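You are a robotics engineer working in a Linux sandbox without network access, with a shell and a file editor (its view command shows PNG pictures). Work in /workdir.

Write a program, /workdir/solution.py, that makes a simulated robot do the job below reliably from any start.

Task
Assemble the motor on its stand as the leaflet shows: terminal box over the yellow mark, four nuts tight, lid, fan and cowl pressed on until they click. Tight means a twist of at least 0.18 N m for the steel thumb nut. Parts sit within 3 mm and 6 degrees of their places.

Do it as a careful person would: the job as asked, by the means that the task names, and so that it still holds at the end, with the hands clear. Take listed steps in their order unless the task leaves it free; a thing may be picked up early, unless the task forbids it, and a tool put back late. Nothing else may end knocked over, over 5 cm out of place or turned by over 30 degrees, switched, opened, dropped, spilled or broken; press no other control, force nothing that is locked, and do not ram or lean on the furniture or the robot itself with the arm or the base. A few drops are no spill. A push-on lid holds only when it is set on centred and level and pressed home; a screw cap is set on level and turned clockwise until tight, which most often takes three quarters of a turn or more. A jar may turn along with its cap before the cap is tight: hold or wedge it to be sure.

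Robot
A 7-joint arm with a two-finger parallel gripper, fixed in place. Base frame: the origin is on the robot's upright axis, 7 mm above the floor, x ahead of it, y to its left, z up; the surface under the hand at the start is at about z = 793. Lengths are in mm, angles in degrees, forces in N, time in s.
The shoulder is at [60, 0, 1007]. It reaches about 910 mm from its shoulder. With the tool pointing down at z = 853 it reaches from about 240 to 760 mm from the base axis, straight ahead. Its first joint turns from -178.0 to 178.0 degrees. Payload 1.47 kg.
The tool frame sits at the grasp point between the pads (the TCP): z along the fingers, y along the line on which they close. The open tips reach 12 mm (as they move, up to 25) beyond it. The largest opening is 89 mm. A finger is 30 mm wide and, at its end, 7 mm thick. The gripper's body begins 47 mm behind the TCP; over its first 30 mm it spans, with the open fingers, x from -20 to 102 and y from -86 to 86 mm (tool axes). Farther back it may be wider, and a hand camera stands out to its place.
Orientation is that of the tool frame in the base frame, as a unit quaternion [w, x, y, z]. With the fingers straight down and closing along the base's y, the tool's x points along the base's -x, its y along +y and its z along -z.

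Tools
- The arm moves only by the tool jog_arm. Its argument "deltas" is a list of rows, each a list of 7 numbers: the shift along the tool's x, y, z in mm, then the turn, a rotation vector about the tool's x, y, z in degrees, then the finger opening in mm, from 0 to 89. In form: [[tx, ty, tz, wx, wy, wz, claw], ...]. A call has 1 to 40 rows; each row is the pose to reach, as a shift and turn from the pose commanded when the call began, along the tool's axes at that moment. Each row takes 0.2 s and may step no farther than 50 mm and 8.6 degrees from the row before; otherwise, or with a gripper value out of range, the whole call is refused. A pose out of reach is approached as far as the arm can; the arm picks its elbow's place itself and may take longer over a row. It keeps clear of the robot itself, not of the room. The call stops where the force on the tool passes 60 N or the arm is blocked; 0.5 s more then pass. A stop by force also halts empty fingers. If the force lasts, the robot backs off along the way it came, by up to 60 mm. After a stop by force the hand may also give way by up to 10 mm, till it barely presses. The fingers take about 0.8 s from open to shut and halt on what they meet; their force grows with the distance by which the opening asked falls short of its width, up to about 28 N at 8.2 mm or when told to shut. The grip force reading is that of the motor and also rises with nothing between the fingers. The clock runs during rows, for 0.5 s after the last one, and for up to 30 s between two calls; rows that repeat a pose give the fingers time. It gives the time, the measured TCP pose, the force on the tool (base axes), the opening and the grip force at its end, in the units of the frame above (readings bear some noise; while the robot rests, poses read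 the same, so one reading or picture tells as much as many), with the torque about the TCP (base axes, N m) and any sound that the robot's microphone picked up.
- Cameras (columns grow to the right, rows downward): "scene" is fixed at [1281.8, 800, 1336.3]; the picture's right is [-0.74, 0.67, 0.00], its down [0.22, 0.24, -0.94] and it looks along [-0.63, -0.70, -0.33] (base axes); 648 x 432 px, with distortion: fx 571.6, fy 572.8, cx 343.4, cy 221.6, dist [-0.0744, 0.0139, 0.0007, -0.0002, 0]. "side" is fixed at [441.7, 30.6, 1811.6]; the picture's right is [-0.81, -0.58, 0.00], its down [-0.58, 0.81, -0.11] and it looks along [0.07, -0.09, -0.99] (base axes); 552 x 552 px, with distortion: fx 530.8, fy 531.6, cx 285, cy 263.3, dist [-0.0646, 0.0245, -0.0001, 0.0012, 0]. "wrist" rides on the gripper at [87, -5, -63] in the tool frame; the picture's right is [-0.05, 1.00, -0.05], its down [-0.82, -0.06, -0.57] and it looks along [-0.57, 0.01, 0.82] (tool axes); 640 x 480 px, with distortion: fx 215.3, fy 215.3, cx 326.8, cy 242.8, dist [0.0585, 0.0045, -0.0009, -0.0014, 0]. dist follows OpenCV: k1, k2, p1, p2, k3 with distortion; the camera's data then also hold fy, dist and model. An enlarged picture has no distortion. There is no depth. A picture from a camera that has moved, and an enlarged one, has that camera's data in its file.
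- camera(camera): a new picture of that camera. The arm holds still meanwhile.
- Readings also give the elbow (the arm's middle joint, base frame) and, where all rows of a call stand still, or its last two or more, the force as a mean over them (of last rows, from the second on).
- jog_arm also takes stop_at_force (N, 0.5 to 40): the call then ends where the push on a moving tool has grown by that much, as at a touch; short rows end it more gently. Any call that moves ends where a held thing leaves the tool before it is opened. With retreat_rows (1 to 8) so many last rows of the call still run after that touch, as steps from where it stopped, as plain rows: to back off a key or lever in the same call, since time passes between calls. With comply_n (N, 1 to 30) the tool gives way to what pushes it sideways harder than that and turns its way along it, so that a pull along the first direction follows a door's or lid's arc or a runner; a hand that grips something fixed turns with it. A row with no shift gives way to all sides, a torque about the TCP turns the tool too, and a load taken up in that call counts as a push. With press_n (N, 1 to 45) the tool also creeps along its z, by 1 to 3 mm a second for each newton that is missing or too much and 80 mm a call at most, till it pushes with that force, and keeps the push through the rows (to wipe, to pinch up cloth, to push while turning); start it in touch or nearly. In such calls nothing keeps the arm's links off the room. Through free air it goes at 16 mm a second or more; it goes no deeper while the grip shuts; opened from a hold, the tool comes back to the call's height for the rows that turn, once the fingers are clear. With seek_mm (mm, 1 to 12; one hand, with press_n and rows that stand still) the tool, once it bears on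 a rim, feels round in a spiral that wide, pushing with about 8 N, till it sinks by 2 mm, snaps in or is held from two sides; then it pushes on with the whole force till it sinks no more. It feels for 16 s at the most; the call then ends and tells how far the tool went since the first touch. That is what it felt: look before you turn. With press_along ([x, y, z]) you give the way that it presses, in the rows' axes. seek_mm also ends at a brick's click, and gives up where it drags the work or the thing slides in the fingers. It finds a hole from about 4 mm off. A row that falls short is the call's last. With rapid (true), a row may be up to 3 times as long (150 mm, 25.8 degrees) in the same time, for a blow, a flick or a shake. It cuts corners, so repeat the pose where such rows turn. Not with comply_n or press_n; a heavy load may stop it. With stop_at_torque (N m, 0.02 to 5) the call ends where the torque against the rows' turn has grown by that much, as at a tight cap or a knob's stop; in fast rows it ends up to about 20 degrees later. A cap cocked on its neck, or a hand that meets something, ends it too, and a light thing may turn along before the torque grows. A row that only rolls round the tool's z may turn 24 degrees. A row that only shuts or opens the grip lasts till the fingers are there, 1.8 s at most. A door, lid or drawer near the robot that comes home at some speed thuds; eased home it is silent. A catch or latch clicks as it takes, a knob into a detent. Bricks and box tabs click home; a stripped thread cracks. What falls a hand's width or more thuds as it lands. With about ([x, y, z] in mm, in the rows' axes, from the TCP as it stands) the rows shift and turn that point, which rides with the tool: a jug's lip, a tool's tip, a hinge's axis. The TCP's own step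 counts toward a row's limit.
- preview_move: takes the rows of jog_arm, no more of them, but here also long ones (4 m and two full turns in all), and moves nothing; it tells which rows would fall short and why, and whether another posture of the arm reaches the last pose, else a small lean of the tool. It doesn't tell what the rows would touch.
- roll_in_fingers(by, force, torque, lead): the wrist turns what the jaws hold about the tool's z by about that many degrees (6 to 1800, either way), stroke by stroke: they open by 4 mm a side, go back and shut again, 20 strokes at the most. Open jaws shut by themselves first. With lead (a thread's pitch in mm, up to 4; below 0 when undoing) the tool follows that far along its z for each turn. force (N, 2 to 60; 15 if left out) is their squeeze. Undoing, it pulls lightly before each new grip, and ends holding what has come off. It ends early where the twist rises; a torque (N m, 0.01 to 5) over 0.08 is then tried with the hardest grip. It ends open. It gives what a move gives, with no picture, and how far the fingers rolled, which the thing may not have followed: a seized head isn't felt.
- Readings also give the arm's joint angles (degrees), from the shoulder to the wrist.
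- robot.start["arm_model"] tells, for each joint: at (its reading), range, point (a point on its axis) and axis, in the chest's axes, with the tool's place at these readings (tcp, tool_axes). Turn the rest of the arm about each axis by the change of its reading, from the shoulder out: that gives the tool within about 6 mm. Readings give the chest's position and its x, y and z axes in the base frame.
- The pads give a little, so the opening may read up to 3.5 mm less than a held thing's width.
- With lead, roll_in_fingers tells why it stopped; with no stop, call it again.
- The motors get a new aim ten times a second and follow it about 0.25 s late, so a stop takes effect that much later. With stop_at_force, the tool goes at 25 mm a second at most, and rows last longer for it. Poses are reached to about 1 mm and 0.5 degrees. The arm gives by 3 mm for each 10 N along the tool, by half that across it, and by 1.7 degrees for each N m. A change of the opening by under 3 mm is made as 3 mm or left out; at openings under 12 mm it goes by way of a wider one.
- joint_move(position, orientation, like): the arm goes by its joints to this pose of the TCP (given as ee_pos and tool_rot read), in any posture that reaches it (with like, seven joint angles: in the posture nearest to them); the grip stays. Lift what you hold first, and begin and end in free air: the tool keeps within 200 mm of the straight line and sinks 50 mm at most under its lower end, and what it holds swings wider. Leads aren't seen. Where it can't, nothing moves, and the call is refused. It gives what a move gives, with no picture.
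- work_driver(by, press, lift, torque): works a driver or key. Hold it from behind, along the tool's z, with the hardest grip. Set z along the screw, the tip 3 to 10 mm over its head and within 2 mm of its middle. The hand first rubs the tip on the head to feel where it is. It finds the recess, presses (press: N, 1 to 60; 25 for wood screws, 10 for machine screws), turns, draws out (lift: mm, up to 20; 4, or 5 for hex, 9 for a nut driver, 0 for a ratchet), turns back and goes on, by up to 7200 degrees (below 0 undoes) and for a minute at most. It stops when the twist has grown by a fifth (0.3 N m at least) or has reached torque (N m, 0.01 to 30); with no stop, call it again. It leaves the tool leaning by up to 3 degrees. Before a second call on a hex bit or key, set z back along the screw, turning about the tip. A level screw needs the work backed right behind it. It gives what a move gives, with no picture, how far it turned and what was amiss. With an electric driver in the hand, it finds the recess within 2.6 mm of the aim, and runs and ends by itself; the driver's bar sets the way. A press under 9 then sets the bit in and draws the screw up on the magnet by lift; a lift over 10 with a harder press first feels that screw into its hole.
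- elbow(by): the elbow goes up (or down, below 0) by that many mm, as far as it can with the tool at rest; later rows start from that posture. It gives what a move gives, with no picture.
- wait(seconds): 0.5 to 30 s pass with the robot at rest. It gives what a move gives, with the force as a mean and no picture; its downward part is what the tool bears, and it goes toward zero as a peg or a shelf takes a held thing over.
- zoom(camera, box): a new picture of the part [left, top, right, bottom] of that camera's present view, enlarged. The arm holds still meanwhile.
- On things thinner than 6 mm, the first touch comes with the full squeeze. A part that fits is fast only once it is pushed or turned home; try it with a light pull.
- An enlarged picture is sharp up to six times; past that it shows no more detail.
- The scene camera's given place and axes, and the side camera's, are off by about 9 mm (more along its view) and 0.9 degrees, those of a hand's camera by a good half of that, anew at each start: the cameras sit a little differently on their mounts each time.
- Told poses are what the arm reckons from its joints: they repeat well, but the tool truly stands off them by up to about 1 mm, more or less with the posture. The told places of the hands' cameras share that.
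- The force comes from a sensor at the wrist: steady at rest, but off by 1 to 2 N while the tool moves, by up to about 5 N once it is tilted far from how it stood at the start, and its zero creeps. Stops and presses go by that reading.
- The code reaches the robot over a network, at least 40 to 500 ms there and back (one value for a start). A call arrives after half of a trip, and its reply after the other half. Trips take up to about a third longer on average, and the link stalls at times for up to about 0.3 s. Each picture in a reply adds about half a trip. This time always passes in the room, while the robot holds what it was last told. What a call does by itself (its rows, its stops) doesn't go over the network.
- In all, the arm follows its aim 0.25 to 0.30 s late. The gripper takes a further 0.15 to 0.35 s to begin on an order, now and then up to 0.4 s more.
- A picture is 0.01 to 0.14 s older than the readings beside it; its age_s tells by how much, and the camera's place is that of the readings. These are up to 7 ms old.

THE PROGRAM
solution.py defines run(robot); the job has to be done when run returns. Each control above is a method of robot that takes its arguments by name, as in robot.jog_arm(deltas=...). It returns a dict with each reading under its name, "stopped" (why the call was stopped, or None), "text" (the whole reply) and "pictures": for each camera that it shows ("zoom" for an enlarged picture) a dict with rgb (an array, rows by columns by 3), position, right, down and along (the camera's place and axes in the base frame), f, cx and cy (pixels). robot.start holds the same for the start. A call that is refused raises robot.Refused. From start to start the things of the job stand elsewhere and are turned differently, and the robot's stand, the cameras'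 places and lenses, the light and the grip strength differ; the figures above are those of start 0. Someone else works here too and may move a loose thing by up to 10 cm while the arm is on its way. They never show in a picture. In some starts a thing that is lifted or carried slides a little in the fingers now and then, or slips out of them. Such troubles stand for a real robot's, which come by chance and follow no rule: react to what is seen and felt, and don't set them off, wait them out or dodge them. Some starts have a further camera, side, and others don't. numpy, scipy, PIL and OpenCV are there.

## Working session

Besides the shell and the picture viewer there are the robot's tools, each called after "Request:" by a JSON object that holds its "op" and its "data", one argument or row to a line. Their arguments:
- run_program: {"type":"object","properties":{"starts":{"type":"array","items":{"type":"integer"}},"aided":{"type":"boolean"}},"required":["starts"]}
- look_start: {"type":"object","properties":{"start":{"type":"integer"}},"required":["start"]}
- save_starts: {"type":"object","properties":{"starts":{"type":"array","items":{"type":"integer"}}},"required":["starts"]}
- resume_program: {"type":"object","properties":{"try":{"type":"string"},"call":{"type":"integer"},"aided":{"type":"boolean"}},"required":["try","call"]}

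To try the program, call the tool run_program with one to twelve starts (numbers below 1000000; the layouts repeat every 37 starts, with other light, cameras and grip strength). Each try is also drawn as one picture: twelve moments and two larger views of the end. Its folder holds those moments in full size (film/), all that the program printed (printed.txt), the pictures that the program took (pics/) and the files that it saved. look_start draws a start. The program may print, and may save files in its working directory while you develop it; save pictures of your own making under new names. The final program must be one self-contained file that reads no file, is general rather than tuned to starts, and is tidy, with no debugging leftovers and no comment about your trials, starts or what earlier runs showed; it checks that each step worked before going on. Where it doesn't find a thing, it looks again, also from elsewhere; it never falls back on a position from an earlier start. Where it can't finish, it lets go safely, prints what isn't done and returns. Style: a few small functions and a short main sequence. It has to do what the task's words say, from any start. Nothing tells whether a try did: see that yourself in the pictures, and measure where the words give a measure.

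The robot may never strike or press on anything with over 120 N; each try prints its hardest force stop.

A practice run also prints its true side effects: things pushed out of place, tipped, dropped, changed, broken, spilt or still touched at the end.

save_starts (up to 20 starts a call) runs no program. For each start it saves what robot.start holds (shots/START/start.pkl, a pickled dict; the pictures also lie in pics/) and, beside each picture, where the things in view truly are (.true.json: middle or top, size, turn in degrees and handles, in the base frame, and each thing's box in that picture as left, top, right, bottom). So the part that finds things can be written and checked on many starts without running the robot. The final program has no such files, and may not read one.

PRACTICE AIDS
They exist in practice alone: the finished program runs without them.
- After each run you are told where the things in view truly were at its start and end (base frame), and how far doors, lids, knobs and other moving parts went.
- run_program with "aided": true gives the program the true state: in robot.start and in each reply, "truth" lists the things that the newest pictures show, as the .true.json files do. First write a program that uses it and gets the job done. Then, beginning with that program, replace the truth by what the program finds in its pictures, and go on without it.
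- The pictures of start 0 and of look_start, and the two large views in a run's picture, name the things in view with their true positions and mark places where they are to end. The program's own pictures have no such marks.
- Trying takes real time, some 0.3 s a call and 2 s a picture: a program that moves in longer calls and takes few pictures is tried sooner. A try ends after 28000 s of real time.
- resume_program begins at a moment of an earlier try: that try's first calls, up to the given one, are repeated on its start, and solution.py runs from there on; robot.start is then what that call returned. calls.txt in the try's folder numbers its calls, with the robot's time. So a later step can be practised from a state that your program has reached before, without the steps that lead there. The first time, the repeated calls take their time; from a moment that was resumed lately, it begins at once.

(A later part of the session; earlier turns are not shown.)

```bash
cd /workdir && cat src/30_vision.py src/35_search.py src/38_bench.py
```

```text
# ---------------------------------------------------------------- pictures

def camera_pose(picture):
    axes = np.column_stack([picture["right"], picture["down"], picture["along"]])
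    return motion([*picture["position"], *Rotation.from_matrix(axes).as_rotvec(degrees=True)])


class View:
    """An undistorted picture, with its camera and the hand that carries it."""

    def __init__(self, picture, correction, carrier):
        self.told = camera_pose(picture)
        self.pose = self.told @ correction
        self.focal, self.centre = picture["f"], complex(picture["cx"], picture["cy"])
        self.tones = np.log(picture["rgb"].astype(np.float32) + 20) @ CHANNELS.T
        self.carrier = carrier
        self.picture = picture  #DBG

    def project(self, points):
        """Pixels as complex numbers: column + i row."""
        seen = carry(inverse(self.pose), points)
        return (seen[..., 0] + 1j * seen[..., 1]) / np.maximum(seen[..., 2], 1) * self.focal + self.centre

    def shows(self, pixels, margin=2):
        rows, columns = self.tones.shape[:2]
        return ((pixels.real >= margin) & (pixels.real < columns - 1 - margin)
                & (pixels.imag >= margin) & (pixels.imag < rows - 1 - margin))

    def scale_at(self, point):
        """Pixels to the mm."""
        return self.focal / max(carry(inverse(self.pose), point)[2], 30)

    def slopes(self, blur):
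        """The gradient of each channel as a complex number, levelling off at 1 on a clear edge."""
        smooth = cv2.GaussianBlur(self.tones, (0, 0), blur)
        slope = with_strongest(cv2.Sobel(smooth, -1, 1, 0) + 1j * cv2.Sobel(smooth, -1, 0, 1)) * np.float32(blur / 8)
        return slope / (np.abs(slope) + np.float32(0.02))

    def redness_at(self, point):
        return sample(self.tones, self.project([[point]]))[0, 0, 1] - np.median(self.tones[::8, ::8, 1])

    def hides(self, points, screens):
        lens = self.pose[:3, 3]
        return hidden_from(lens, points, screens) | hidden_from(lens, points, [self.carrier], housing=50)


def with_strongest(channels):
    strongest = np.take_along_axis(channels, np.abs(channels).argmax(axis=-1)[..., None], axis=-1)
    return np.concatenate([channels, strongest], axis=-1)


def hidden_from(lens, points, screens, housing=0):
    """Which points lie behind one of the screening things."""
    steps = np.r_[0.8, 1.6, np.arange(2.5, 40, 1.5), np.arange(40, 500, 3.0)]
    lengths = np.maximum(norm(lens - points) - housing, 1)
    steps = np.minimum(steps[steps < lengths.max()], lengths[:, None])
    rays = points[:, None] + unit(lens - points)[:, None] * steps[..., None]
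    hidden = np.zeros(rays.shape[:2], bool)
    for thing in screens:
        near = norm(rays - thing.middle) < thing.shape.radius
        if near.any():
            hidden[near] |= thing.distance_to(rays[near]) < -0.35
    return hidden.any(axis=1)


def sample(image, pixels):
    return cv2.remap(image, pixels.real.astype(np.float32), pixels.imag.astype(np.float32), cv2.INTER_LINEAR,
                     borderMode=cv2.BORDER_REPLICATE)


def trace(view, poses, edges):
    """Pixels, inward normals and visibility of the edges, for poses in the camera's frame."""
    axes = np.swapaxes(poses[..., :3, :3], -1, -2)
    points = edges[:, 0:3] @ axes + poses[..., None, :3, 3]
    tangents, sides, rods = edges[:, 3:6] @ axes, edges[:, 6:9] @ axes, edges[:, 9:10]
    if rods.any():
        toward = np.sum(points * tangents, -1, keepdims=True) * tangents - points
        lean = np.minimum(rods / (norm(toward)[..., None] + 1e-6), 1)
        toward = unit(toward)
        points = points + rods * (lean * toward + np.sqrt(1 - lean ** 2) * np.cross(tangents, toward))
    flat = (points[..., 0] + 1j * points[..., 1]) / np.maximum(points[..., 2], 1)
    along = tangents[..., 0] + 1j * tangents[..., 1] - flat * tangents[..., 2]
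    pixels = flat * view.focal + view.centre
    facing = np.sum(sides * points, -1) <= 0
    if edges[:, 12].any():
        grazing = np.abs(edges[:, 12]) * (0.3 - 0.6 * norm(edges[:, 6:9])) * points[..., 2]
        facing &= edges[:, 12] * np.sum(axes[..., 2:, :] * points, -1) <= -grazing
    return pixels, -1j * along / (np.abs(along) + 1e-9), facing, points


def sights_of(thing, edges, views, screens):
    """Pairs of a view and those of the thing's edges that it shows."""
    sights = []
    for view in views:
        pixels, _, facing, points = trace(view, inverse(view.pose) @ thing.pose, edges)
        shown = facing & view.shows(pixels)
        if shown.any():
            shown[shown] = ~view.hides(carry(view.pose, points[shown]), [thing, *screens])
        sights += [(view, edges[shown])] * int(shown.sum() >= 8)
    return sights


def nearest_edges(view, pixels, normals, edges, span):
    """The best edge of the picture within span pixels along each normal, and how clear it is (0 to 1)."""
    offsets = np.linspace(-1, 1, 25)
    gap = max(0.8, span / 10)
    smooth = cv2.GaussianBlur(view.tones, (0, 0), gap)
    line = pixels[:, None] + normals[:, None] * offsets * span
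    rows = np.arange(len(edges))
    rise = sum(way * sample(smooth, line + normals[:, None] * (way * gap + aside))
               for way, aside in product((1, -1), (-2j, 0, 2j)))
    rise = with_strongest(rise)[rows, :, edges[:, 10].astype(int)] / 3
    rise = np.where(edges[:, 11:12] == 0, np.abs(rise), np.maximum(rise * edges[:, 11:12], 0))
    before, here, after = rise[:, :-2], rise[:, 1:-1], rise[:, 2:]
    clear = np.where((here >= before) & (here > after), here ** 2 / (here ** 2 + 0.02 ** 2), 0)
    best = (clear * here ** 0.3 * (1 - 0.6 * offsets[1:-1] ** 2)).argmax(axis=1)
    before, here, after = before[rows, best], here[rows, best], after[rows, best]
    between = np.clip((after - before) / (2 * (2 * here - before - after) + 1e-9), -0.5, 0.5)
    return line[rows, best + 1] + normals * between * span / 12, clear[rows, best]


def adjust(sights, relative, values, spread, spans):
    """Changes the values until relative(values, view), a pose in the camera, puts the edges on those of the views.

    spread tells how far each value is likely to be from 0, and spans how far to look for edges in each round.
    """
    values, spread, free = np.array(values, float), np.array(spread, float), np.flatnonzero(spread)
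    for span in spans if sights else ():
        misses, slopes, weights = [], [], []
        for view, edges in sights:
            pixels, normals, _, points = trace(view, relative(values, view), edges)
            scale = view.focal / max(np.median(points[:, 2]), 30)
            found, clear = nearest_edges(view, pixels, normals, edges, max(span * scale, 2))
            nudged = [trace(view, relative(values + 0.01 * np.eye(len(values))[k], view), edges)[0] for k in free]
            slopes.append(((np.array(nudged) - pixels) / normals).real.T / 0.01 / scale)
            misses.append(((found - pixels) / normals).real / scale)
            weights.append(clear)
        miss, slope, clear = np.concatenate(misses), np.concatenate(slopes), np.concatenate(weights)
        step, slack = np.zeros(len(free)), max(span / 4, 0.4 / scale)
        for widen in (3, 2, 1, 1, 1):
            weight = clear / (1 + ((miss - slope @ step) / (slack * widen)) ** 2) ** 2 / (2 * slack) ** 2
            step = np.linalg.solve(slope.T @ (slope * weight[:, None]) + np.diag(spread[free] ** -2),
                                   slope.T @ (weight * miss) - values[free] / spread[free] ** 2)
        values[free] += step
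    return values


def likeness(view, slopes, poses, edges):
    """For each pose in the camera's frame, how well the edges agree with the picture's slopes (up to 1)."""
    scores = []
    for batch in np.array_split(poses.astype(np.float32), len(poses) * len(edges) // 20000 + 1):
        pixels, normals, facing, _ = trace(view, batch, edges)
        shown = view.shows(pixels) & facing
        pixels = (pixels + np.complex64(0.5 + 0.5j)) * shown
        slope = slopes[pixels.imag.astype(int), pixels.real.astype(int), edges[:, 10].astype(int)] * normals.conj()
        across = np.where(edges[:, 11] == 0, np.abs(slope.real), slope.real * edges[:, 11])
        scores.append(np.sum((across - 0.7 * np.abs(slope.imag)) * shown, axis=1) / np.maximum(facing.sum(axis=1), 1))
    return np.concatenate(scores)


def agreement(sights, poses, middle, blur):
    """For each pose, the sum of the likeness of all edges in sight, in pictures blurred by so many mm."""
    return sum((len(edges) * likeness(view, view.slopes(max(1.2, blur * view.scale_at(middle))),
                                      inverse(view.pose) @ poses, edges) for view, edges in sights), np.zeros(len(poses)))


def evidence(thing, edges, views, screens):
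    """How clearly the views show these edges of the thing; a mere glimpse counts for less."""
    sights = sights_of(thing, edges, views, screens)
    count = max(sum(len(shown) for _, shown in sights), 0.3 * min(len(edges), len(thing.shape.bold)))
    return float(agreement(sights, thing.pose[None], thing.middle, 0.4)[0] / count / thing.clarity)


def fit(thing, views, screens=(), axes=np.eye(3)):
    """The thing where the views show it, within its play along and about the axes."""
    pivot = shift(*thing.middle)
    pivot[:3, :3] = axes
    rest, play, dice = inverse(pivot) @ thing.pose, np.array(thing.play, float), np.random.default_rng(0)
    sights, best = sights_of(thing, thing.edges, views, screens), np.zeros((1, 6))
    for share in (1.0, 0.35, 0.15, 0.07):
        tries = best[dice.integers(len(best), size=700)] + share * dice.normal(size=(700, 6)) * (play > 0.5)
        scores = agreement(sights, pivot @ motion(tries * play) @ rest, thing.middle, 0.4 + 0.25 * share * play[:3].max())
        best = tries[np.argsort(0.5 * norm(tries) ** 2 - scores)[:12]]
    found = replace(thing, pose=pivot @ motion(best[0] * play) @ rest)
    sights = sights_of(found, np.r_[thing.edges, thing.shape.fine], views, screens)
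    six = adjust(sights, lambda values, view: inverse(view.pose) @ pivot @ motion(values) @ rest,
                 best[0] * play, play, (2, 1.5, 1.5, 1, 0.7, 0.7))
    found = replace(thing, pose=pivot @ motion(six) @ rest)
    found.score = evidence(found, thing.edges, views, screens)
    DBG.fit(found, views, screens)  #DBG
    return found


def calibrate(stand, views):
    """The stand and the correction to the camera's told pose that fit all views together."""
    correction = np.eye(4)
    for spans in ((14, 14, 10, 10, 7), (7, 5, 4, 3, 2), (2, 1.5, 1, 0.7, 0.7)):
        values = adjust(sights_of(stand, STAND.bold, views, []),
                        lambda guess, view: inverse(view.pose @ motion(guess[6:])) @ stand.pose @ motion(guess[:6]),
                        np.zeros(12), [20, 20, 20, 0, 0, 10, 5, 5, 5, 0.7, 0.7, 0.7], spans)
        stand, correction = Thing(STAND, stand.pose @ motion(values[:6]), FIRM), correction @ motion(values[6:])
        for view in views:
            view.pose = view.told @ correction
    stand.score = evidence(stand, STAND.bold, views, [])
    DBG.fit(stand, views, [])  #DBG
    return stand, correction
def candidates(shape, rest, view, level, count, screens=()):
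    """The likeliest places in a view for a shape that rests in this way on a surface at that level."""
    step, camera = np.clip(shape.radius / 9, 3.0, 9.0), inverse(view.pose)
    swing = min(20.0, 80 * step / shape.radius)
    centre = view.pose[:3, 3] + view.pose[:3, 2] * (level - view.pose[2, 3]) / view.pose[2, 2]
    blur = max(1.0, 0.55 * step * view.scale_at(centre))
    places = grid(centre, 400, step)
    places = places[view.shows(view.project(places + carry(rest, shape.middle)))]
    slopes, poses, scores, models = view.slopes(blur), [], [], []
    for yaw in np.arange(0, (shape.period or 1) if abs(rest[2, 2]) > 0.99 else 360, swing):
        model = Thing(shape, shift(*centre) @ turn(z=yaw) @ rest)
        edges = model.edges
        if len(edges) > len(shape.bold):
            points = carry(view.pose, trace(view, camera @ model.pose, edges)[3])
            edges = edges[~hidden_from(view.pose[:3, 3], points, [model])]
        tries = np.tile(camera @ turn(z=yaw) @ rest, (len(places), 1, 1))
        tries[:, :3, 3] += places @ camera[:3, :3].T
        tries = tries[np.argsort(-likeness(view, slopes, tries, edges[:28]))[:len(tries) // 50 + 10]]
        poses.extend(view.pose @ tries)
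        scores.extend(likeness(view, slopes, tries, edges))
        models += [edges] * len(tries)
    poses, left = np.reshape(poses, (-1, 4, 4)), np.argsort(scores)[::-1]
    middles = poses[:, :3, :3] @ shape.middle + poses[:, :3, 3]
    nudges = motion(np.array(list(product(np.linspace(-0.8, 0.8, 5), repeat=3))) @ np.diag([step] * 5 + [swing])[[0, 1, 5]])
    slopes, found = view.slopes(max(0.8, blur / 2.5)), []
    while len(left) and len(found) < 3 * count:
        pose, middle = poses[left[0]], middles[left[0]]
        alike = norm(middles[left] - middle) < 2.5 * step
        if not view.hides(middle[None], screens)[0] and (shape is not NUT or view.redness_at(middle + 7) < 0.15):
            tries = about(middle, nudges) @ pose
            scores = likeness(view, slopes, camera @ tries, models[left[0]])
            found.append(Thing(shape, tries[scores.argmax()], score=scores.max() / model.clarity))
            alike &= norm(poses[left, :3, :2] - pose[:3, :2]).max(axis=1) < 0.4
        left = left[~alike]
    return best_first(found)[:count]


def best_first(things):
    return sorted(things, key=lambda thing: -thing.score)
# ---------------------------------------------------------------- what is on the bench

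KIT = {LEAFLET: 1, STATOR: 1, SHIELD: 1, COWL: 1, BEARING: 2, LID: 1, BOARD: 1, FAN: 1, HOLDER: 1, ROTOR: 1, NUT: 4}
LYING = shift(z=18.5) @ turn(y=90) @ shift(z=-66)
LEANING = [shift(z=5 + 66 * np.cos(np.radians(lean))) @ turn(y=lean) @ shift(z=-66) for lean in range(0, 80, 14)]
RESTS = {LEAFLET: turn(x=60), ROTOR: LYING}
TUMBLES = {NUT: [(47, 0), (90, 0), (180, 0)], BEARING: [(90, 0)], BOARD: [(90, 0), (0, 90), (155, 0)],
           LID: [(90, 0), (0, 90), (180, 0)], FAN: [(147, 0), (180, 0)], COWL: [(90, 0), (180, 0)],
           SHIELD: [(180, 0)], STATOR: [(0, 90), (0, -90), (-90, 0)]}
HINTED, SEEN, SURE = 0.35, 0.45, 0.62


def rests_of(shape):
    """The ways in which a shape may lie, the usual one first."""
    others = LEANING if shape is ROTOR else [shape.resting(turn(*tilt)) for tilt in TUMBLES.get(shape, ())]
    return [RESTS.get(shape, np.eye(4)), *others]


def right_way_round(rotor, views, screens):
    """The rotor or its reverse, whichever has the ends of its shaft where the views show them."""
    reverse = replace(rotor, pose=rotor.pose @ about([0, 0, 66], turn(x=180)))
    DBG.log('ends', [round(evidence(way, ROTOR.fine, views, screens), 2) for way in (rotor, reverse)])  #DBG
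    return max(rotor, reverse, key=lambda way: evidence(way, ROTOR.fine, views, screens))


class Bench:
    """The stand with the parts put on it (motor), and the other things round it (loose)."""

    def __init__(self, stand):
        self.level, self.motor, self.loose = stand.pose[2, 3], [stand], []
        self.used, self.suspects = [stand.middle[:2]], []

    def others(self, *left_out):
        return [thing for thing in self.motor + self.loose if thing not in left_out]

    def skin(self, *left_out):
        return np.concatenate([thing.skin for thing in self.others(*left_out)])

    def all_of(self, shape):
        return [thing for thing in self.others() if thing.shape is shape]

    def missing(self, shape):
        return KIT[shape] - len(self.all_of(shape))

    def has_room(self, thing):
        if norm((thing.middle - SHOULDER)[:2]) < 190 or norm(thing.middle - self.motor[0].middle) > 480:
            return False
        gaps = np.min([other.distance_to(thing.skin) for other in self.others()], axis=0)
        apart = min(norm(other.middle - thing.middle) for other in self.others())
        return gaps.min() > -4 and np.mean(gaps < 0) < 0.25 and apart > 12

    def hunches(self, shape, rests, views, heights=(0,)):
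        """Poses worth a closer look for a missing thing: the best few for each way that it may lie."""
        found = []
        for rest, height in product(rests, heights):
            hunches = best_first(hunch for view in views for hunch in candidates(
                shape, rest, view, self.level + height, KIT[shape] + 2, self.others()))
            count = 2 * self.missing(shape) + len(views) // 3 * self.missing(shape)
            found += [hunch for hunch in hunches if hunch.score > HINTED and self.has_room(hunch)][:count]
        return found

    def find(self, shape, rests, views, heights=(0,)):
        """Adds what the views show of a kind of thing, and notes what merely looks like it."""
        play = ON_TABLE if len(rests) * len(heights) == 1 else ANYHOW
        hunches = self.hunches(shape, rests, views, heights) if self.missing(shape) else []
        DBG.found = []  #DBG
        for thing in best_first(fit(replace(hunch, play=play), views, self.others()) for hunch in hunches):
            DBG.found.append(thing)  #DBG
            if self.missing(shape) and thing.score > SURE and self.has_room(thing):
                self.loose.append(thing)
            elif thing.score > SEEN:
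                self.suspects.append(thing)

    def likeliest_suspects(self, shape):
        suspects, self.suspects, kept = self.suspects, [], []
        for thing in best_first(suspects):
            if thing.shape is shape and self.has_room(thing) and all(norm(thing.middle - k.middle) > 25 for k in kept):
                kept.append(thing)
        return kept[:5]

    def make_out(self, thing, views):
        """The thing as close views show it, whichever way up it is."""
        def best_of(poses, *rivals, play=ANYHOW):
            fits = [fit(Thing(shape, pose, play), views, self.others()) for pose in poses]
            for found in fits:
                found.score -= 0.05 * max(0, self.level - found.skin[:, 2].min() - 1)
            DBG.log('hunches', ' '.join('%.0f:%.2f' % (angle_between(t.pose[:3, 2], UP), t.score) for t in best_first(fits)))  #DBG
            return best_first([*fits, *rivals])[0]

        shape = thing.shape
        if thing.skin[:, 2].min() > self.level + 30:
            found = best_of(shift(z=height) @ thing.pose for height in range(0, 49, 8))
        else:
            found = best_of(hunch.pose for hunch in [thing, *self.hunches(shape, rests_of(shape), views)]
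                            if norm((hunch.middle - thing.middle)[:2]) < shape.radius + 25)
        if shape is ROTOR:
            return best_of([right_way_round(found, views, self.others()).pose])
        if (180, 0) in TUMBLES[shape] or abs(found.pose[2, 2]) < 0.5:
            flips = [about(shape.middle, turn(*flip)) for flip in ((0, 0), (180, 0), (0, 180))]
            found = best_of([found.pose @ flip for flip in flips], found)
        if found.pose[2, 2] < 0.97:
            return found
        upright = best_of([shift(*found.pose[:3, 3]) @ turn(z=heading(found.pose[:3, 0]))], play=(2, 2, 2, 0, 0, 4))
        return upright if upright.score > found.score - 0.06 else found

    def update(self, views, wanted):
        """Follows the things on the table that the views show, forgets those that are gone, and seeks the wanted."""
        for thing in list(self.loose):
            shown = sum(len(edges) for _, edges in sights_of(thing, thing.edges, views, self.others(thing)))
            if thing.shape in GRASPS and thing.play == ON_TABLE and shown > 0.35 * len(thing.shape.bold):
                found = fit(thing, views, self.others(thing))
                thing.pose, thing.score = found.pose, found.score
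                if thing.score < SEEN:
                    self.loose.remove(thing)
        for shape in KIT:
            self.find(shape, rests_of(shape)[:1], views)
        for shape in wanted:
            self.find(shape, rests_of(shape)[1:], views)
        DBG.log('bench', ' '.join('%s %.2f' % (t.shape.name.split()[-1], t.score) for t in self.loose), 'missing', [s.name for s in KIT if self.missing(s)])  #DBG
        self.used += [thing.middle[:2] for thing in self.loose if thing.score > 0.45]

    def free_places(self, part):
        """Poses for the part on bare table, between places where things have been seen and within easy reach."""
        hull = cv2.convexHull(np.float32(self.used))
        spots = np.array([spot for spot in grid(self.motor[0].pose[:3, 3], 420, 12)
                          if 300 < norm((spot - SHOULDER)[:2]) < 660 and cv2.pointPolygonTest(hull, spot[:2], True) > 10])
        room = np.min([other.distance_to(spots + 10 * UP) - other.middle[2] / 2 + self.level / 2
                       for other in self.others(part)], axis=0)
        merit = np.minimum(room - part.shape.radius, 30) - 0.02 * norm(spots - part.middle)
        merit -= 0.1 * np.maximum(norm((spots - SHOULDER)[:, :2]) - 560, 0)
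        yaws = (60, 120, 150, -60, -120, -150) if part.shape is ROTOR else range(0, 360, 30)
        rest, places = rests_of(part.shape)[0], []
        for _ in range(4):
            spot = spots[merit.argmax()]
            places += [shift(*spot) @ turn(z=yaw + bearing_of(spot)) @ rest for yaw in yaws]
            merit[norm(spots - spot) < 50] = -np.inf
        places = [place for place in places
                  if all(other.distance_to(carry(place, part.shape.skin)).min() > 6 for other in self.others(part))]
        return [rolled for place in places for rolled in turns_of(ROTOR, place)] if part.shape is ROTOR else places
```

```bash
cd /workdir && cat src/40_arm.py src/45_eye.py src/50_plan.py src/55_seats.py
```

```text
# ---------------------------------------------------------------- the arm

SHOULDER = np.array([60.0, 0.0, 1007.0])
UPPER_ARM, FOREARM, FOREARM_CRANK, WRIST_OFFSET, HAND_LENGTH = 297.7, 351.2, 0.2263, 76.0, 246.7
FULL_STRETCH, ROLL_LIMIT, WIDE_OPEN = 642.0, 165.0, 89.0
DOWN = turn(x=180)
GIVE = np.array([[0.55, 0, 0.35], [0, 1.1, 0], [0.35, 0, 1.35]]) / 1000  # mm per N and mm of reach: out, across, up


def bearing_of(point):
    return heading(point - SHOULDER)


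def stretch_of(tool):
    """The distance from shoulder to wrist that a pose of the tool takes."""
    hub = carry(inverse(tool), SHOULDER) + [0, 0, HAND_LENGTH]
    return np.hypot(hub[2], norm(hub[:2]) - WRIST_OFFSET)


def posture_of(tool):
    """The elbow, the wrist and the last two joints' angles for a pose of the tool, with the elbow up."""
    axis = tool[:3, 2]
    hub = tool[:3, 3] - HAND_LENGTH * axis
    outward = hub - SHOULDER
    offset = unit(outward - (outward @ axis) * axis)
    for _ in range(4):
        wrist = hub - WRIST_OFFSET * offset
        line, span = unit(wrist - SHOULDER), min(norm(wrist - SHOULDER), UPPER_ARM + FOREARM - 1)
        across = unit(np.cross(UP, line))
        run = (span ** 2 + UPPER_ARM ** 2 - FOREARM ** 2) / (2 * span)
        elbow = SHOULDER + run * line + np.sqrt(max(UPPER_ARM ** 2 - run ** 2, 0)) * np.cross(line, across)
        forearm = unit(wrist - elbow + FOREARM_CRANK * np.cross(across, wrist - elbow))
        bend = forearm - (forearm @ axis) * axis
        offset = unit(0.15 * offset + bend * np.sign(bend @ offset))
    return elbow, wrist, heading([forearm @ axis, forearm @ offset]), -heading(offset @ tool[:3, :3])


def attitude_of(tool, last_joint=None):
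    """The tool's lean (two numbers) and roll, seen from the shoulder."""
    local = turn(z=-bearing_of(tool[:3, 3])) @ tool
    lean = unit(np.cross(-UP, local[:3, 2])) * angle_between(-UP, local[:3, 2])
    near = -(posture_of(tool)[3] if last_joint is None else last_joint)
    return np.r_[lean[:2], near + wrap(heading((turn(*-lean) @ local)[:3, 0]) - near)]


def tool_at(point, attitude):
    point = np.asarray(point, float)
    return shift(*point) @ turn(z=bearing_of(point)) @ turn(*attitude[:2]) @ turn(z=attitude[2]) @ DOWN


def within_reach(tool):
    """The pose, leaning outward as far as the arm's length calls for."""
    axis = unit(np.cross(tool[:3, 3] - SHOULDER, UP))
    for _ in range(70):
        if stretch_of(tool) <= FULL_STRETCH:
            break
        tool = about(tool[:3, 3], turn(*axis)) @ tool
    return tool


def steps_between(start, end, step=45.0, swing=8.0):
    six = six_of(inverse(start) @ end)
    count = int(max(norm(six[:3]) / step, norm(six[3:]) / swing)) + 1
    return [start @ motion(six * (k + 1) / count) for k in range(count)]


class Arm:
    """Moves the tool to poses in the base frame, keeping track of the pose that is commanded (aim)."""

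    def __init__(self, robot):
        self.robot = robot
        self.note(robot.start)
        self.aim = self.pose
        self.claw = min(self.opening, WIDE_OPEN)
        self.clicked = False

    def note(self, reply):
        w, x, y, z = reply["tool_rot"]
        self.pose = motion([*reply["ee_pos"], *Rotation.from_quat([x, y, z, w]).as_rotvec(degrees=True)])
        self.force = np.array(reply.get("mean force", reply["contact_force"]))
        self.torque = np.array(reply["ft_torque"])
        self.opening, self.joints, self.text = reply["opening"], reply["joint angles"], reply["text"]
        self.stopped, self.heard = bool(reply["stopped"]), reply.get("heard")

    def rows_for(self, poses):
        return [[*six_of(inverse(self.aim) @ pose), self.claw] for pose in poses]

    def send(self, rows, **options):
        """One call through these rows. Tells whether it came to their end."""
        self.note(self.robot.jog_arm(deltas=np.array(rows, float).tolist(), **options))
        self.clicked |= any(sound in str(self.heard) for sound in ("snap", "click"))
        if self.stopped or "out of reach" in self.text:
            self.aim = self.pose
            if "left the tool" in self.text:
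                raise Trouble("a part slipped out of the fingers")
            return False
        self.aim = self.aim @ motion(rows[-1][:6])
        return True

    def follow(self, poses, step=45.0):
        """Goes through the poses in free air."""
        path = [pose for start, end in zip([self.aim, *poses], poses) for pose in steps_between(start, end, step)]
        path += path[-1:]
        while path:
            rows = self.rows_for(path[:40])
            count = min([k for k, row in enumerate(rows) if norm(row[3:6]) > 160] + [40])
            if not self.send(rows[:count]):
                raise Trouble("the arm did not get through")
            path = path[count:]
        if norm(six_of(inverse(self.aim) @ self.pose)) > 1.7 and norm(self.force) < 2.5: DBG.log('MISS', six_of(inverse(self.aim) @ self.pose))  #DBG
        if norm(self.force) < 2.5:
            self.aim = self.aim @ motion(0.3 * six_of(inverse(self.aim) @ self.pose))

    def move(self, pose, step=45.0):
        self.follow([pose], step)

    def rise(self, height, step=45.0):
        self.follow([within_reach(shift(z=height * share) @ self.aim) for share in (0.5, 1)], step)

    def route(self, goal):
        """Poses across to the goal at the level of the lower end, with the last joint kept inside its range."""
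        level = min(self.aim[2, 3], goal[2, 3])
        first = np.r_[self.aim[:2, 3], level, attitude_of(self.aim, self.joints[6])]
        last = np.r_[goal[:2, 3], level, attitude_of(goal)]
        count = int(max(norm((last - first)[:3]) / 36, norm((last - first)[3:]) / 6.2)) + 2
        return [tool_at(step[:3], step[3:]) for step in np.linspace(first, last, count)]

    def grip(self, opening):
        self.claw = float(np.clip(opening, 0, WIDE_OPEN))
        self.send(self.rows_for([self.aim] * 3))

    def feel(self, goal, force):
        """Moves straight toward a pose until it meets that force. Tells whether it did."""
        start, way = self.aim, six_of(inverse(self.aim) @ goal)
        if self.send(self.rows_for(steps_between(start, goal, max(2.0, norm(way[:3]) / 39))), stop_at_force=force):
            return False
        if not self.stopped:
            raise Trouble("a pose is out of reach")
        self.aim = start @ motion(way * (carry(inverse(start), self.pose[:3, 3]) @ way[:3]) / norm(way[:3]) ** 2)
        return True

    def press(self, way, limit, done):
        """Presses that way, harder and harder up to the limit, until done(). The arm gives, so it steers by feel."""
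        start, zero, peaks = self.pose, self.force, 0
        frame = turn(z=bearing_of(start[:3, 3]))[:3, :3]
        give = frame @ GIVE @ frame.T * norm(start[:3, 3] - SHOULDER)
        for _ in range(22):
            force = min((self.force - zero)[2] + 8, limit)
            upright = about(self.aim[:3, 3], turn(*six_of(start @ inverse(self.pose))[3:]))
            step = give @ (force * way + self.force - zero) - (self.pose - start)[:3, 3] * [0.8, 0.8, 0]
            self.send(self.rows_for([shift(*step) @ upright @ self.aim] * 4))
            peaks += force == limit
            if done() or peaks == 3 or self.stopped:
                break
        DBG.log('pressed', self.force - zero, (self.pose - start)[:3, 3], self.heard)  #DBG
        self.move(shift(*self.pose[:3, 3] - start[:3, 3]) @ start, 6)

    def helix(self, centre, angle, pitch=0.0):
        """Rows that turn the tool about the upright through a point, following a thread of that pitch."""
        axis, rows = self.aim[2, :3], []
        upright = axis[2] < -0.9997
        axis, pivot = (-UP, np.zeros(3)) if upright else (axis, carry(inverse(self.aim), centre))
        for part in np.linspace(0, angle, int(abs(angle) / (23 if upright else 8.4)) + 2)[1:]:
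            moved = pivot - carry(turn(*axis * part), pivot) + axis * pitch * part / 360
            rows.append([*moved, *axis * part, self.claw])
        return rows

    def settle(self, tool):
        """Goes by the joints to a pose in free air, ending with the elbow up."""
        x, y, z, w = map(float, Rotation.from_matrix(tool[:3, :3]).as_quat())
        like = [float(bearing_of(tool[:3, 3])), 0, 0, 110, 0, 70, float(posture_of(tool)[3])]
        self.note(self.robot.joint_move(position=tool[:3, 3].tolist(), orientation=[w, x, y, z], like=like))
        self.aim = self.pose
class Eye:
    """The wrist camera."""

    def __init__(self, robot, arm):
        self.robot, self.arm = robot, arm
        self.lens = robot.camera(camera="wrist")["pictures"]["wrist"]
        self.mount = inverse(arm.pose) @ camera_pose(self.lens)
        self.correction = np.eye(4)

    def post(self, point, height, lean=15.0, aside=0.0):
        """A pose of the tool that has the camera about this high over a point, which the fingers leave in sight."""
        tool = tool_at(point, [aside, -lean, 0])
        sight = carry(turn(y=-17), UP) * height + self.mount[:3, 3]
        for _ in range(3):
            tool = within_reach(shift(*point - carry(tool, sight)) @ tool)
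        return tool

    def view(self, point, radius):
        """An enlarged picture of what lies within the radius of a point."""
        seen = carry(inverse(self.arm.pose @ self.mount @ self.correction), point)
        depth, focal, size = max(seen[2], 30), self.lens["f"], np.array(self.lens["rgb"].shape[1::-1])
        flat = seen[:2] / depth
        half = size * min(0.5, radius * focal * norm(seen) / depth ** 2 / size[1])
        pixel = flat * (1 + self.lens.get("dist", [0])[0] * flat @ flat) * focal + [self.lens["cx"], self.lens["cy"]]
        pixel = np.clip(pixel, half, size - half)
        reply = self.robot.zoom(camera="wrist", box=[int(value) for value in np.r_[pixel - half, pixel + half]])
        return View(reply["pictures"]["zoom"], self.correction, Thing(hand(round(self.arm.opening)), self.arm.pose))
# ---------------------------------------------------------------- planning grasps

GAP = 4.0
STEEP, SLANTED = (0, 10, -10, 20, -20), (30, -30, 38, -38, 45, -45, 52, -52, 60, -60)
ROUND, SQUARE = range(0, 360, 15), range(0, 360, 90)


@dataclass
class Grasp:
    """The tool's pose in the frame of a part, the part's width between the fingers, and whether it suits a seat."""
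    pose: np.ndarray
    width: float
    tilt: float
    cost: float
    seats: bool = False
    gap: float = GAP

    @property
    def opening(self):
        return self.width and self.width + 2 * self.gap

    def tips(self, shape):
        """How the part may be tilted when it is let go on the table, each with its cost."""
        angles = {max(0, abs(self.tilt) - lean) for lean in range(17, 80, 8)}
        return [(angle / 2, shape.resting(turn(*self.pose[:3, 1] * angle * np.sign(self.tilt)))) for angle in angles]


def grasps(width, level, floor, yaws, tilts=STEEP + SLANTED, offsets=(0,), depth=0.0, cost=0.0):
    """Grasps with the finger tips at that level of the part's axis, or depth beyond, and no corner below floor."""
    found = []
    for yaw, tilt, offset in product(yaws, tilts, offsets):
        corner = np.sign(tilt) * max(0, 15 - (level - floor) / (abs(np.sin(np.radians(tilt))) + 1e-6))
        pose = turn(z=yaw) @ shift(offset, 0, level) @ turn(y=tilt) @ DOWN @ shift(-corner, 0, depth - tip_reach(width))
        found.append(Grasp(pose, width, tilt, cost + abs(offset) / 20, tilt in STEEP and not cost))
    return found


def askew(width, length, level):
    """Grasps for a box that can't be reached squarely: the closing fingers turn it, or hold it by its corners."""
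    return [replace(grasp, gap=GAP + (np.abs(grasp.pose[:2, 1]) @ (length, width) - width) / 2)
            for grasp in grasps(width, level, 2, range(0, 360, 3), (-40, -52, -60, -66), cost=25)]


@lru_cache
def grasps_all_round(shape):
    """Grasps for a part that lies on another face."""
    return [Grasp(turn(z=yaw) @ shift(z=level) @ turn(y=tilt) @ DOWN @ shift(aside, 0, 4 - tip_reach(width)),
                  width, tilt, 1 + abs(aside) / 5)
            for width, level, yaws in BELTS.get(shape, ())
            for yaw, tilt, aside in product(yaws, range(-180, 180, 8), (-10, 0, 10))]


ACROSS = [sign * tilt for sign in (1, -1) for tilt in (30, *range(45, 140, 10))]
GRASPS = {
    BEARING: grasps(30, 3.2, 1.3, ROUND),
    # The stator swings between the finger tips unless they close in line with its terminal box.
    STATOR: grasps(70.8, 57, 56, (0, 180)) + sum((grasps(70.8, 62, 56, [yaw], cost=1 + abs(wrap(yaw, 180)) / 10)
                                                  for yaw in ROUND), []),
    BOARD: grasps(28, 8, 2, (90, 270), offsets=(0, 4, -4)) + grasps(20, 8, 2, (0, 180)) + askew(20, 28, 8),
    LID: grasps(40.3, 11, 2, (90, 270), offsets=(0, 6, -6)) + grasps(32.3, 11, 2, (0, 180)) + askew(32.3, 40.3, 11),
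    ROTOR: grasps(9.6, 108, 0, ROUND, STEEP) + grasps(37, 66, 0, ROUND, ACROSS, depth=8)
    + grasps(9.6, 114, 0, ROUND, ACROSS, depth=7, cost=12),
    SHIELD: grasps(66, 8, 2, SQUARE),
    NUT: grasps(23.7, 8.5, 2, ROUND, SLANTED) + grasps(23.7, 8.5, 7.5, ROUND, STEEP),
    FAN: grasps(18, 13, 11.5, ROUND),
    COWL: grasps(70.8, 20, 3, ROUND),
}
BELTS = {  # width, level and yaws at which a tumbled part can be gripped
    BEARING: [(30, 4.5, ROUND)], STATOR: [(70.8, 62, ROUND)], BOARD: [(28, 8.5, (90, 270)), (20, 8.5, (0, 180))],
    LID: [(40.3, 12, (90, 270)), (32.3, 12, (0, 180))], SHIELD: [(66, 5, SQUARE), (66, 9, SQUARE)],
    NUT: [(23.7, 7, ROUND), (23.7, 10, ROUND)], FAN: [(58, 2, ROUND)], COWL: [(70.8, 12, ROUND), (70.8, 22, ROUND)],
}


def strain(tool):
    """How awkward a pose of the tool is for the arm; infinite where it is out of reach."""
    if tool[2, 2] > -0.1 or not 140 < stretch_of(tool) <= FULL_STRETCH:
        return np.inf
    _, _, bend, roll = posture_of(tool)
    if abs(roll) > ROLL_LIMIT or not 12 < bend < 150:
        return np.inf
    lean = angle_between(tool[:3, 2], -UP)
    return (roll / 130) ** 2 + lean / 10 + (lean / 40) ** 2 + 12 * abs(tool[2, 1])


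def clearance(tool, opening, points, level):
    """How far the hand and the wrist stay from the points and the table, with a margin that grows toward the wrist."""
    shape = hand(round(opening))
    local = carry(inverse(tool), points)
    local = local[np.all(np.abs(local - [30, 0, -120]) < [115, 120, 195], axis=1)]
    gaps = distance_to(shape.solids, local) + 0.05 * np.minimum(local[:, 2] + 25, 0)
    table = carry(tool, shape.skin)[:, 2] - level + 0.05 * np.minimum(shape.skin[:, 2] + 25, 0)
    elbow, wrist, _, _ = posture_of(tool)
    joints = [norm(points[::7] - joint).min() - 70 for joint in (wrist, 0.7 * wrist + 0.3 * elbow)]
    return min(gaps.min(initial=25), 6 * (table.min() - 0.3), *joints)


def crowding(tool, opening, points, level):
    gap = clearance(tool, opening, points, level)
    return np.inf if gap < 0.4 else 0.5 * max(0, 4 - gap) ** 2 + 0.15 * max(0, 10 - gap)


def plan(bench, part, choices, places, ways=(), tipped=False):
    """The best of the grasps for taking the part to one of the places, with that place, or None.

    ways are further motions of the part about its place that the arm has to be able to make. A part that cannot
    be righted in one go may be left tipped.
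    """
    around = bench.skin(part)
    best, least, tried = None, np.inf, 0
    for cost, grasp in cheapest((strain(part.pose @ grasp.pose) + grasp.cost + tipped * abs(grasp.tilt) / 3, grasp)
                                for grasp in choices):
        if cost >= least or tried > 25:
            break
        cost += crowding(part.pose @ grasp.pose, grasp.opening, around, bench.level)
        if cost >= least or clearance(part.pose @ grasp.pose, grasp.opening, part.skin, 0) < 1:
            continue
        tried += best is not None
        tips = grasp.tips(part.shape) if tipped else [(0, np.eye(4))]
        for more, place in cheapest((extra + strain(place @ tip @ grasp.pose), place @ tip)
                                    for (extra, tip), place in product(tips, places) if cost + extra < least):
            if cost + more >= least:
                break
            more += crowding(place @ grasp.pose, grasp.opening, around, bench.level)
            if cost + more < least and all(strain(tool) + crowding(tool, grasp.width, around, bench.level) < np.inf
                                           for tool in (about(place[:3, 3], way) @ place @ grasp.pose for way in ways)):
                best, least = (grasp, place), cost + more
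    DBG.cost = least  #DBG
    return best


def cheapest(pairs):
    return sorted((pair for pair in pairs if pair[0] < np.inf), key=lambda pair: pair[0])


def turns_of(shape, pose):
    """All the poses in which a shape looks the same as in this one."""
    return [pose @ turn(z=yaw) for yaw in range(0, 360, shape.period if shape.period > 45 else 15)]
# ---------------------------------------------------------------- the job

@dataclass
class Seat:
    """Where a part belongs on its base.

    It is lined up at the height hover and lowered until it meets that force. Below the height slack it is home or
    will drop home; below the height mouth it has entered a press fit.
    """
    shape: Shape
    base: Shape
    at: tuple
    hover: float
    force: float = 8.0
    slack: float = 2.2
    mouth: float = 0.0
    clicks: bool = False


NUT_SEATS = [Seat(NUT, STAND, (*at, 140), 22, 4) for at in STUDS]
BODY = [Seat(BEARING, STAND, (0, 0, 51), 28, slack=4.2), Seat(STATOR, STAND, (0, 0, 48), 28),
        Seat(BOARD, STATOR, (0, -53, 46), 40), Seat(LID, STATOR, (0, -53, 46.5), 40, clicks=True),
        Seat(ROTOR, STAND, (0, 0, 22), 115, 10, 3), Seat(BEARING, ROTOR, (0, 0, 94.5), 64, mouth=42.3),
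        Seat(SHIELD, STAND, (0, 0, 121.3), 50, 5)]
COVERS = [Seat(FAN, SHIELD, (0, 0, 23.2), 50, mouth=12, clicks=True),
          Seat(COWL, SHIELD, (0, 0, 13.3), 45, 5, clicks=True)]
IN_HOLDER = Seat(ROTOR, HOLDER, (0, 0, 5.5), 55, slack=10)
```

```bash
cd /workdir && cat src/60_handler.py
```

```text
# ---------------------------------------------------------------- looking round

TABLE = 797.0  # roughly; the stand tells the true level
SIDES = ((-21, -7), (0, 25), (21, -7))  # leans of the hand, aside and outward, for a look from three sides
LEDGES = (7, 14, 47, 140)  # heights on and against the motor where a dropped part may come to rest


class Scout:
    """Gets the hand about without touching anything, and keeps the knowledge of the bench up to date."""

    def __init__(self, robot):
        self.robot, self.arm = robot, Arm(robot)
        self.eye = Eye(robot, self.arm)
        self.bench, self.load, self.surveys, self.plain_enough = None, None, 0, SEEN
        self.home, self.mishaps = self.arm.pose, (Trouble, robot.Refused)

    def carried(self, tool):
        """The load, which is kept in the tool's frame, for that pose of the tool."""
        return [replace(self.load, pose=tool @ self.load.pose)] if self.load else []

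    def is_clear(self, tool, points):
        change = 0 if self.load else self.arm.claw - self.arm.opening
        openings = self.arm.opening + np.linspace(change, 0, round(abs(change) / 25) + 1)
        gaps = [other.distance_to(load.skin[::3]).min() for load in self.carried(tool) for other in self.bench.others()
                if norm(other.middle - load.middle) < other.shape.radius + load.shape.radius + 15]
        gaps += [load.skin[:, 2].min() - self.bench.level for load in self.carried(tool)]
        return min(gaps, default=99) > 14 and all(clearance(tool, opening, points, self.bench.level + 15) > 10
                                                  for opening in openings)

    def unwind(self):
        """Sets the shoulder straight, high over the bench: it winds up where the upper arm stands upright."""
        self.arm.rise(max(1, self.bench.level + 300 + 40 * bool(self.load) - self.arm.aim[2, 3]), 26)
        with suppress(self.robot.Refused):
            self.arm.settle(self.arm.aim)

    def go(self, goal):
        """Goes to a pose, no higher than it takes to pass over everything."""
        if abs(self.arm.joints[2]) > (70 if self.load else 45):
            self.unwind()
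        points, heights, route = self.bench.skin()[::2], [], self.arm.route(goal)
        for tool in route:
            lifts = np.arange(0, 400, 15.0)
            heights.append(next((lift for lift in lifts if self.is_clear(within_reach(shift(z=lift) @ tool), points)), 400))
        heights = np.max([heights[:1] + heights[:-1], heights, heights[1:] + heights[-1:]], axis=0)
        heights[0] = max(heights[0], self.arm.aim[2, 3] - route[0][2, 3])
        heights[-1] = max(heights[-1], goal[2, 3] - route[-1][2, 3])
        heights = np.minimum(np.maximum.accumulate(heights), np.maximum.accumulate(heights[::-1])[::-1])
        corners = [self.arm.aim, *(shift(z=height) @ tool for height, tool in zip(heights, route)), goal]
        self.arm.follow([within_reach(pose) for leg in zip(corners, corners[1:])
                         for pose in steps_between(*leg, 26 if self.load else 42, 7)])

    def see(self, thing, *left_out, centre=None, radius=None):
        """The thing as a close picture from here shows it."""
        view = self.eye.view(thing.middle if centre is None else centre, radius or thing.shape.radius + 10)
        return fit(thing, [view], self.bench.others(*left_out) + self.carried(self.arm.pose))

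    def look(self, point, height, radius, aside=0, outward=0):
        """Goes to where the camera has a free sight of a point, and takes a picture."""
        self.arm.claw, points = WIDE_OPEN, self.bench.skin()
        screens = [thing for thing in self.bench.others() if thing.distance_to(point) > 2]
        usual = np.clip((norm((point - SHOULDER)[:2]) - 440) / 6, -20, 15) + outward
        posts = [self.eye.post(point, height + more, usual + lean, aside + side)
                 for more, side, lean in product((0, 70), (0, -20, 20), (0, 15, -15))]
        posts.sort(key=lambda post: hidden_from(carry(post, self.eye.mount[:3, 3]), grid(point, 11, 11), screens).sum())
        self.go(next((post for post in posts if strain(post) < np.inf and self.is_clear(post, points)),
                     self.eye.post(point, height + 150, usual)))
        return self.eye.view(point, radius)

    def spot_stand(self):
        """Looks for the stand from high up, first where the scene camera is aimed."""
        scene = self.robot.start["pictures"]["scene"]
        gaze = scene["position"] + np.array(scene["along"]) * (900 - scene["position"][2]) / scene["along"][2]
        self.arm.claw = WIDE_OPEN
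        self.arm.rise(max(1, TABLE + 375 - self.arm.pose[2, 3]))
        for aside in (0, 25, -25, 50, -50, 80, -80):
            centre = SHOULDER * [1, 1, 0] + carry(turn(z=bearing_of(gaze) + aside), [550, 0, TABLE])
            self.home = self.eye.post(centre, 470, 20)
            self.arm.settle(self.home)
            view = self.eye.view(centre, 260)
            for hunch in candidates(STAND, np.eye(4), view, TABLE, 1):
                stand = fit(replace(hunch, play=(5, 5, 12, 0, 0, 4)), [view])
                if stand.score > SURE:
                    return stand, view
        raise Trouble("the stand is not to be seen")

    def get_bearings(self):
        """Finds the stand, sets the camera right by looking at it from all sides, and surveys the bench."""
        stand, view = self.spot_stand()
        self.bench, views = Bench(stand), [view]
        for attitude, offset in (([0, -30, 0], (-10, 0, -260)), ([0, 0, 0], (-60, 110, -200)), ([0, 0, 90], (0, 0, -195)),
                                 ([0, 0, 0], (-60, -110, -200)), ([0, 0, -90], (0, 0, -195))):
            self.go(within_reach(tool_at(stand.pose[:3, 3], attitude) @ shift(*offset)))
            views.append(self.eye.view(stand.middle + 8 * UP, 85))
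        stand, self.eye.correction = calibrate(stand, views)
        if stand.score < SURE:
            raise Trouble("the stand could not be measured")
        self.bench = Bench(stand)
        self.survey(KIT, views[:1])

    def survey(self, wanted, views=()):
        """Looks over all of the bench, each time from other places."""
        stand = self.bench.motor[0].pose[:3, 3]
        frame = shift(*stand) @ turn(z=bearing_of(stand) + (0, 20, -20)[self.surveys % 3])
        aside, spread = (0, 18, -18)[self.surveys % 3], 1 + 0.2 * (self.surveys % 2)
        self.surveys += 1
        self.arm.rise(max(1, self.bench.level + 300 - self.arm.aim[2, 3]))
        spots = ((0, 0), (-220, 0), (-220, -250), (0, -250), (200, -250), (200, 0), (200, 250), (0, 250), (-220, 250))
        views = [*views] + [self.look(carry(frame, [x, y * spread, 0]), 420, 160, aside) for x, y in spots]
        self.bench.update(views, wanted)

    def search(self, shape, seats):
        """Seeks a missing thing on its seats, on the bench and on the motor, pausing after each attempt."""
        yield from map(self.inspect, self.bench.likeliest_suspects(shape)[:2])
        yield from (self.inspect(Thing(shape, seat, ANYHOW)) for seat in seats)
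        yield self.survey([shape])
        yield from map(self.inspect, self.bench.likeliest_suspects(shape))
        views = [self.look(self.bench.motor[0].middle, 280, 105, *way) for way in SIDES]
        yield self.bench.find(shape, rests_of(shape), views, LEDGES)
        yield from map(self.inspect, self.bench.likeliest_suspects(shape))

    def locate(self, shape, *seats):
        """A loose thing of that shape, freshly seen: one that was handled before, or else the one with most room."""
        def merit(thing):
            room = min(other.distance_to(thing.middle) for other in self.bench.others(thing))
            return min(room, 40) + 60 * thing.score + 200 * (thing.play != ON_TABLE or thing.score < SURE)

        search = self.search(shape, seats)
        for attempt in range(24):
            known = [thing for thing in self.bench.loose if thing.shape is shape]
            if self.bench.missing(shape) and (not known or attempt < 3):
                next(search, None)
            elif found := self.revisit(max(known, key=merit)):
                return found
        raise Trouble(f"no {shape.name} is to be seen")

    def revisit(self, thing):
        """Looks at a thing and what is round it. Gives the thing if it is still there."""
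        if thing.play == ON_TABLE:
            self.bench.update([self.look(thing.middle, 300, 140)], [thing.shape])
            if thing not in self.bench.loose:
                return None
        return self.inspect(thing)

    def inspect(self, thing):
        """Makes out from three sides how a thing lies or sits. Gives it, or forgets it if it is not there."""
        try:
            views = [self.look(thing.middle, 240, thing.shape.radius + 34, *way) for way in SIDES]
        finally:
            self.bench.loose = [other for other in self.bench.loose if other is not thing]
        DBG.keep(thing, views, self.bench)  #DBG
        found = self.bench.make_out(thing, views)
        DBG.fit(found, views, self.bench.others())  #DBG
        if found.score > SURE:
            self.bench.loose.append(found)
            return found
        return None


# ---------------------------------------------------------------- handling parts

def held(shape, pose):
    """A part between the fingers, which may slide along the pads."""
    return Thing(IN_HAND.get(shape, shape), pose, (3, 0.3, 3, 0.3, 4, 3))


class Handler(Scout):
    """Picks parts up and puts them down."""

    width, as_gripped = 0.0, None

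    def reach_for(self, part, grasp):
        """Brings the open fingers over a part, with a last look at it. Gives the tool's pose for the grasp."""
        self.arm.claw, back = grasp.opening, shift(z=-48)
        self.go(within_reach(part.pose @ grasp.pose @ back))
        seen = self.see(replace(part, play=ON_TABLE), part)
        if seen.score < self.plain_enough or norm(seen.middle - part.middle) > 6:
            raise Trouble(f"the {part.shape.name} has been moved")
        part.pose = seen.pose
        self.arm.move(within_reach(part.pose @ grasp.pose @ back))
        return part.pose @ grasp.pose

    def take(self, part, grasp):
        part.score = 0.0
        if self.arm.feel(self.reach_for(part, grasp), 7):
            raise Trouble(f"something is in the way of the {part.shape.name}")
        self.arm.grip(0)
        if not grasp.width - 3.5 < self.arm.opening < grasp.opening - 4.5:
            raise Trouble(f"the fingers missed the {part.shape.name}")
        view, screens = self.eye.view(part.middle, part.shape.radius + 6), self.bench.others(part)
        gripped = fit(replace(part, play=(1.5, 1.5, 0, 0, 0, 3)), [view], screens)
        gripped, to_tool = gripped if gripped.score > SEEN else part, inverse(self.arm.pose)
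        self.as_gripped = to_tool @ fit(held(part.shape, gripped.pose), [view], screens, self.arm.pose[:3, :3]).pose
        self.load, self.width = replace(gripped, pose=to_tool @ gripped.pose), self.arm.opening
        DBG.log('took', part.shape.name, 'opening', self.width, 'off', six_of(self.load.pose @ grasp.pose))  #DBG
        self.bench.loose.remove(part)

    def pick_up(self, part, grasp):
        self.take(part, grasp)
        if self.arm.feel(within_reach(shift(z=22) @ self.arm.aim), 16):
            raise Trouble(f"the {part.shape.name} is stuck")

    def holds(self):
        return self.load is not None and self.arm.opening > self.width - 5

    def check_load(self):
        """Looks whether the load has slid in the fingers, and takes account of that."""
        name, tool = self.load.shape.name, self.arm.pose
        expected = held(self.load.shape, tool @ self.as_gripped)
        view = self.eye.view(expected.middle, expected.shape.radius + 6)
        seen = fit(expected, [view], self.bench.others(), tool[:3, :3])
        before, after = (view.project(carry(thing.pose, thing.edges[:, :3])) for thing in (expected, seen))
        slide = np.abs(after - before).mean() / view.scale_at(expected.middle)
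        DBG.log('slid %.2f' % slide, six_of(inverse(expected.pose) @ seen.pose), 'opening', self.arm.opening)  #DBG
        swing = angle_between(seen.pose[:3, 2], expected.pose[:3, 2])
        plain = seen.score > (self.plain_enough if slide < 2 else SURE)
        if not self.holds() or not plain or slide > seen.shape.radius / 4 or swing > 6:
            raise Trouble(f"the {name} has slipped")
        if slide > 0.6:
            self.load.pose = inverse(tool) @ seen.pose @ inverse(self.as_gripped) @ self.load.pose
            self.as_gripped = inverse(tool) @ seen.pose

    def tool_for(self, place, height=0.0):
        return shift(z=height) @ place @ inverse(self.load.pose)

    def release(self, place, play):
        """Lets the load go, expecting it to end in that place, and draws the fingers back."""
        part, self.load = Thing(self.load.shape, place, play), None
        self.bench.loose.append(part)
        self.draw_back()
        return part

    def draw_back(self):
        if self.arm.claw < self.arm.opening - 2:
            self.arm.grip(self.arm.opening + 2 * GAP)
        self.arm.move(within_reach(self.arm.aim @ shift(z=-55)), 15)

    def set_down(self, place):
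        self.go(within_reach(self.tool_for(place, 35)))
        self.arm.feel(self.tool_for(place, -3), 2.5 + abs(self.arm.force[2]))
        self.release(place, ANYHOW)

    def plan_aside(self, thing, suits):
        """A grasp and a free place for a thing, upright or nearer to that, and if possible one that suits."""
        tipped = thing.shape in BELTS and thing.pose[2, 2] < 0.97
        choices = GRASPS[thing.shape] + (grasps_all_round(thing.shape) if tipped else [])
        places, passed = self.bench.free_places(thing), []
        while len(passed) < 16 and (choice := plan(self.bench, thing, choices, places, tipped=tipped)):
            if tipped or not suits or suits(choice[1]):
                return choice
            passed.append(choice)
            axes = slice(2 * (thing.shape.period == 0), 4)
            places = [place for place in places if not np.allclose(place[:, axes], choice[1][:, axes], atol=0.01)]
        DBG.log('no place suits', len(passed))  #DBG
        return max(passed, key=lambda other: norm((other[1] - thing.pose)[:3, 3]), default=None)

    def move_aside(self, part, suits=None):
        """Sets a part where it can be gripped better, or else moves what hems it in."""
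        for thing in sorted(self.bench.loose, key=lambda other: other.distance_to(part.skin).min() - 99 * (other is part)):
            if thing.shape in GRASPS and thing.distance_to(part.skin).min() < 70:
                choice = self.plan_aside(thing, suits if thing is part else None)
                DBG.plan('aside', thing, choice)  #DBG
                if choice:
                    self.pick_up(thing, choice[0])
                    return self.set_down(choice[1])
        raise Trouble(f"the {part.shape.name} cannot be gripped")

    def put_load_away(self):
        if not self.holds():
            return
        points, places = self.bench.skin(), self.bench.free_places(self.carried(self.arm.pose)[0])
        tools = [self.tool_for(place) for place in places]
        choices = cheapest((strain(tool) + crowding(tool, self.width + 2 * GAP, points, self.bench.level - 2), place)
                           for tool, place in zip(tools, places))
        if choices and not self.arm.feel(within_reach(shift(z=30) @ self.arm.aim), 14):
            self.set_down(choices[0][1])
        else:
            self.arm.feel(shift(z=self.bench.level - self.carried(self.arm.aim)[0].skin[:, 2].min()) @ self.arm.aim, 3)

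    def let_go(self):
        if self.load is None:
            return self.draw_back()
        part = self.carried(self.arm.pose)[0]
        if self.holds():
            return self.release(part.pose, ANYHOW)
        return self.release(shift(*part.middle[:2], self.bench.level) @ rests_of(part.shape)[0], ON_TABLE)

    def recover(self):
        """After a mishap: puts down what is still in the fingers, and gets clear."""
        for action in (self.put_load_away, self.put_load_away, self.let_go):
            jammed = "out of reach" in self.arm.text
            with suppress(*self.mishaps):
                action()
            if jammed and "out of reach" in self.arm.text:
                with suppress(*self.mishaps):
                    self.arm.settle(self.home)
```

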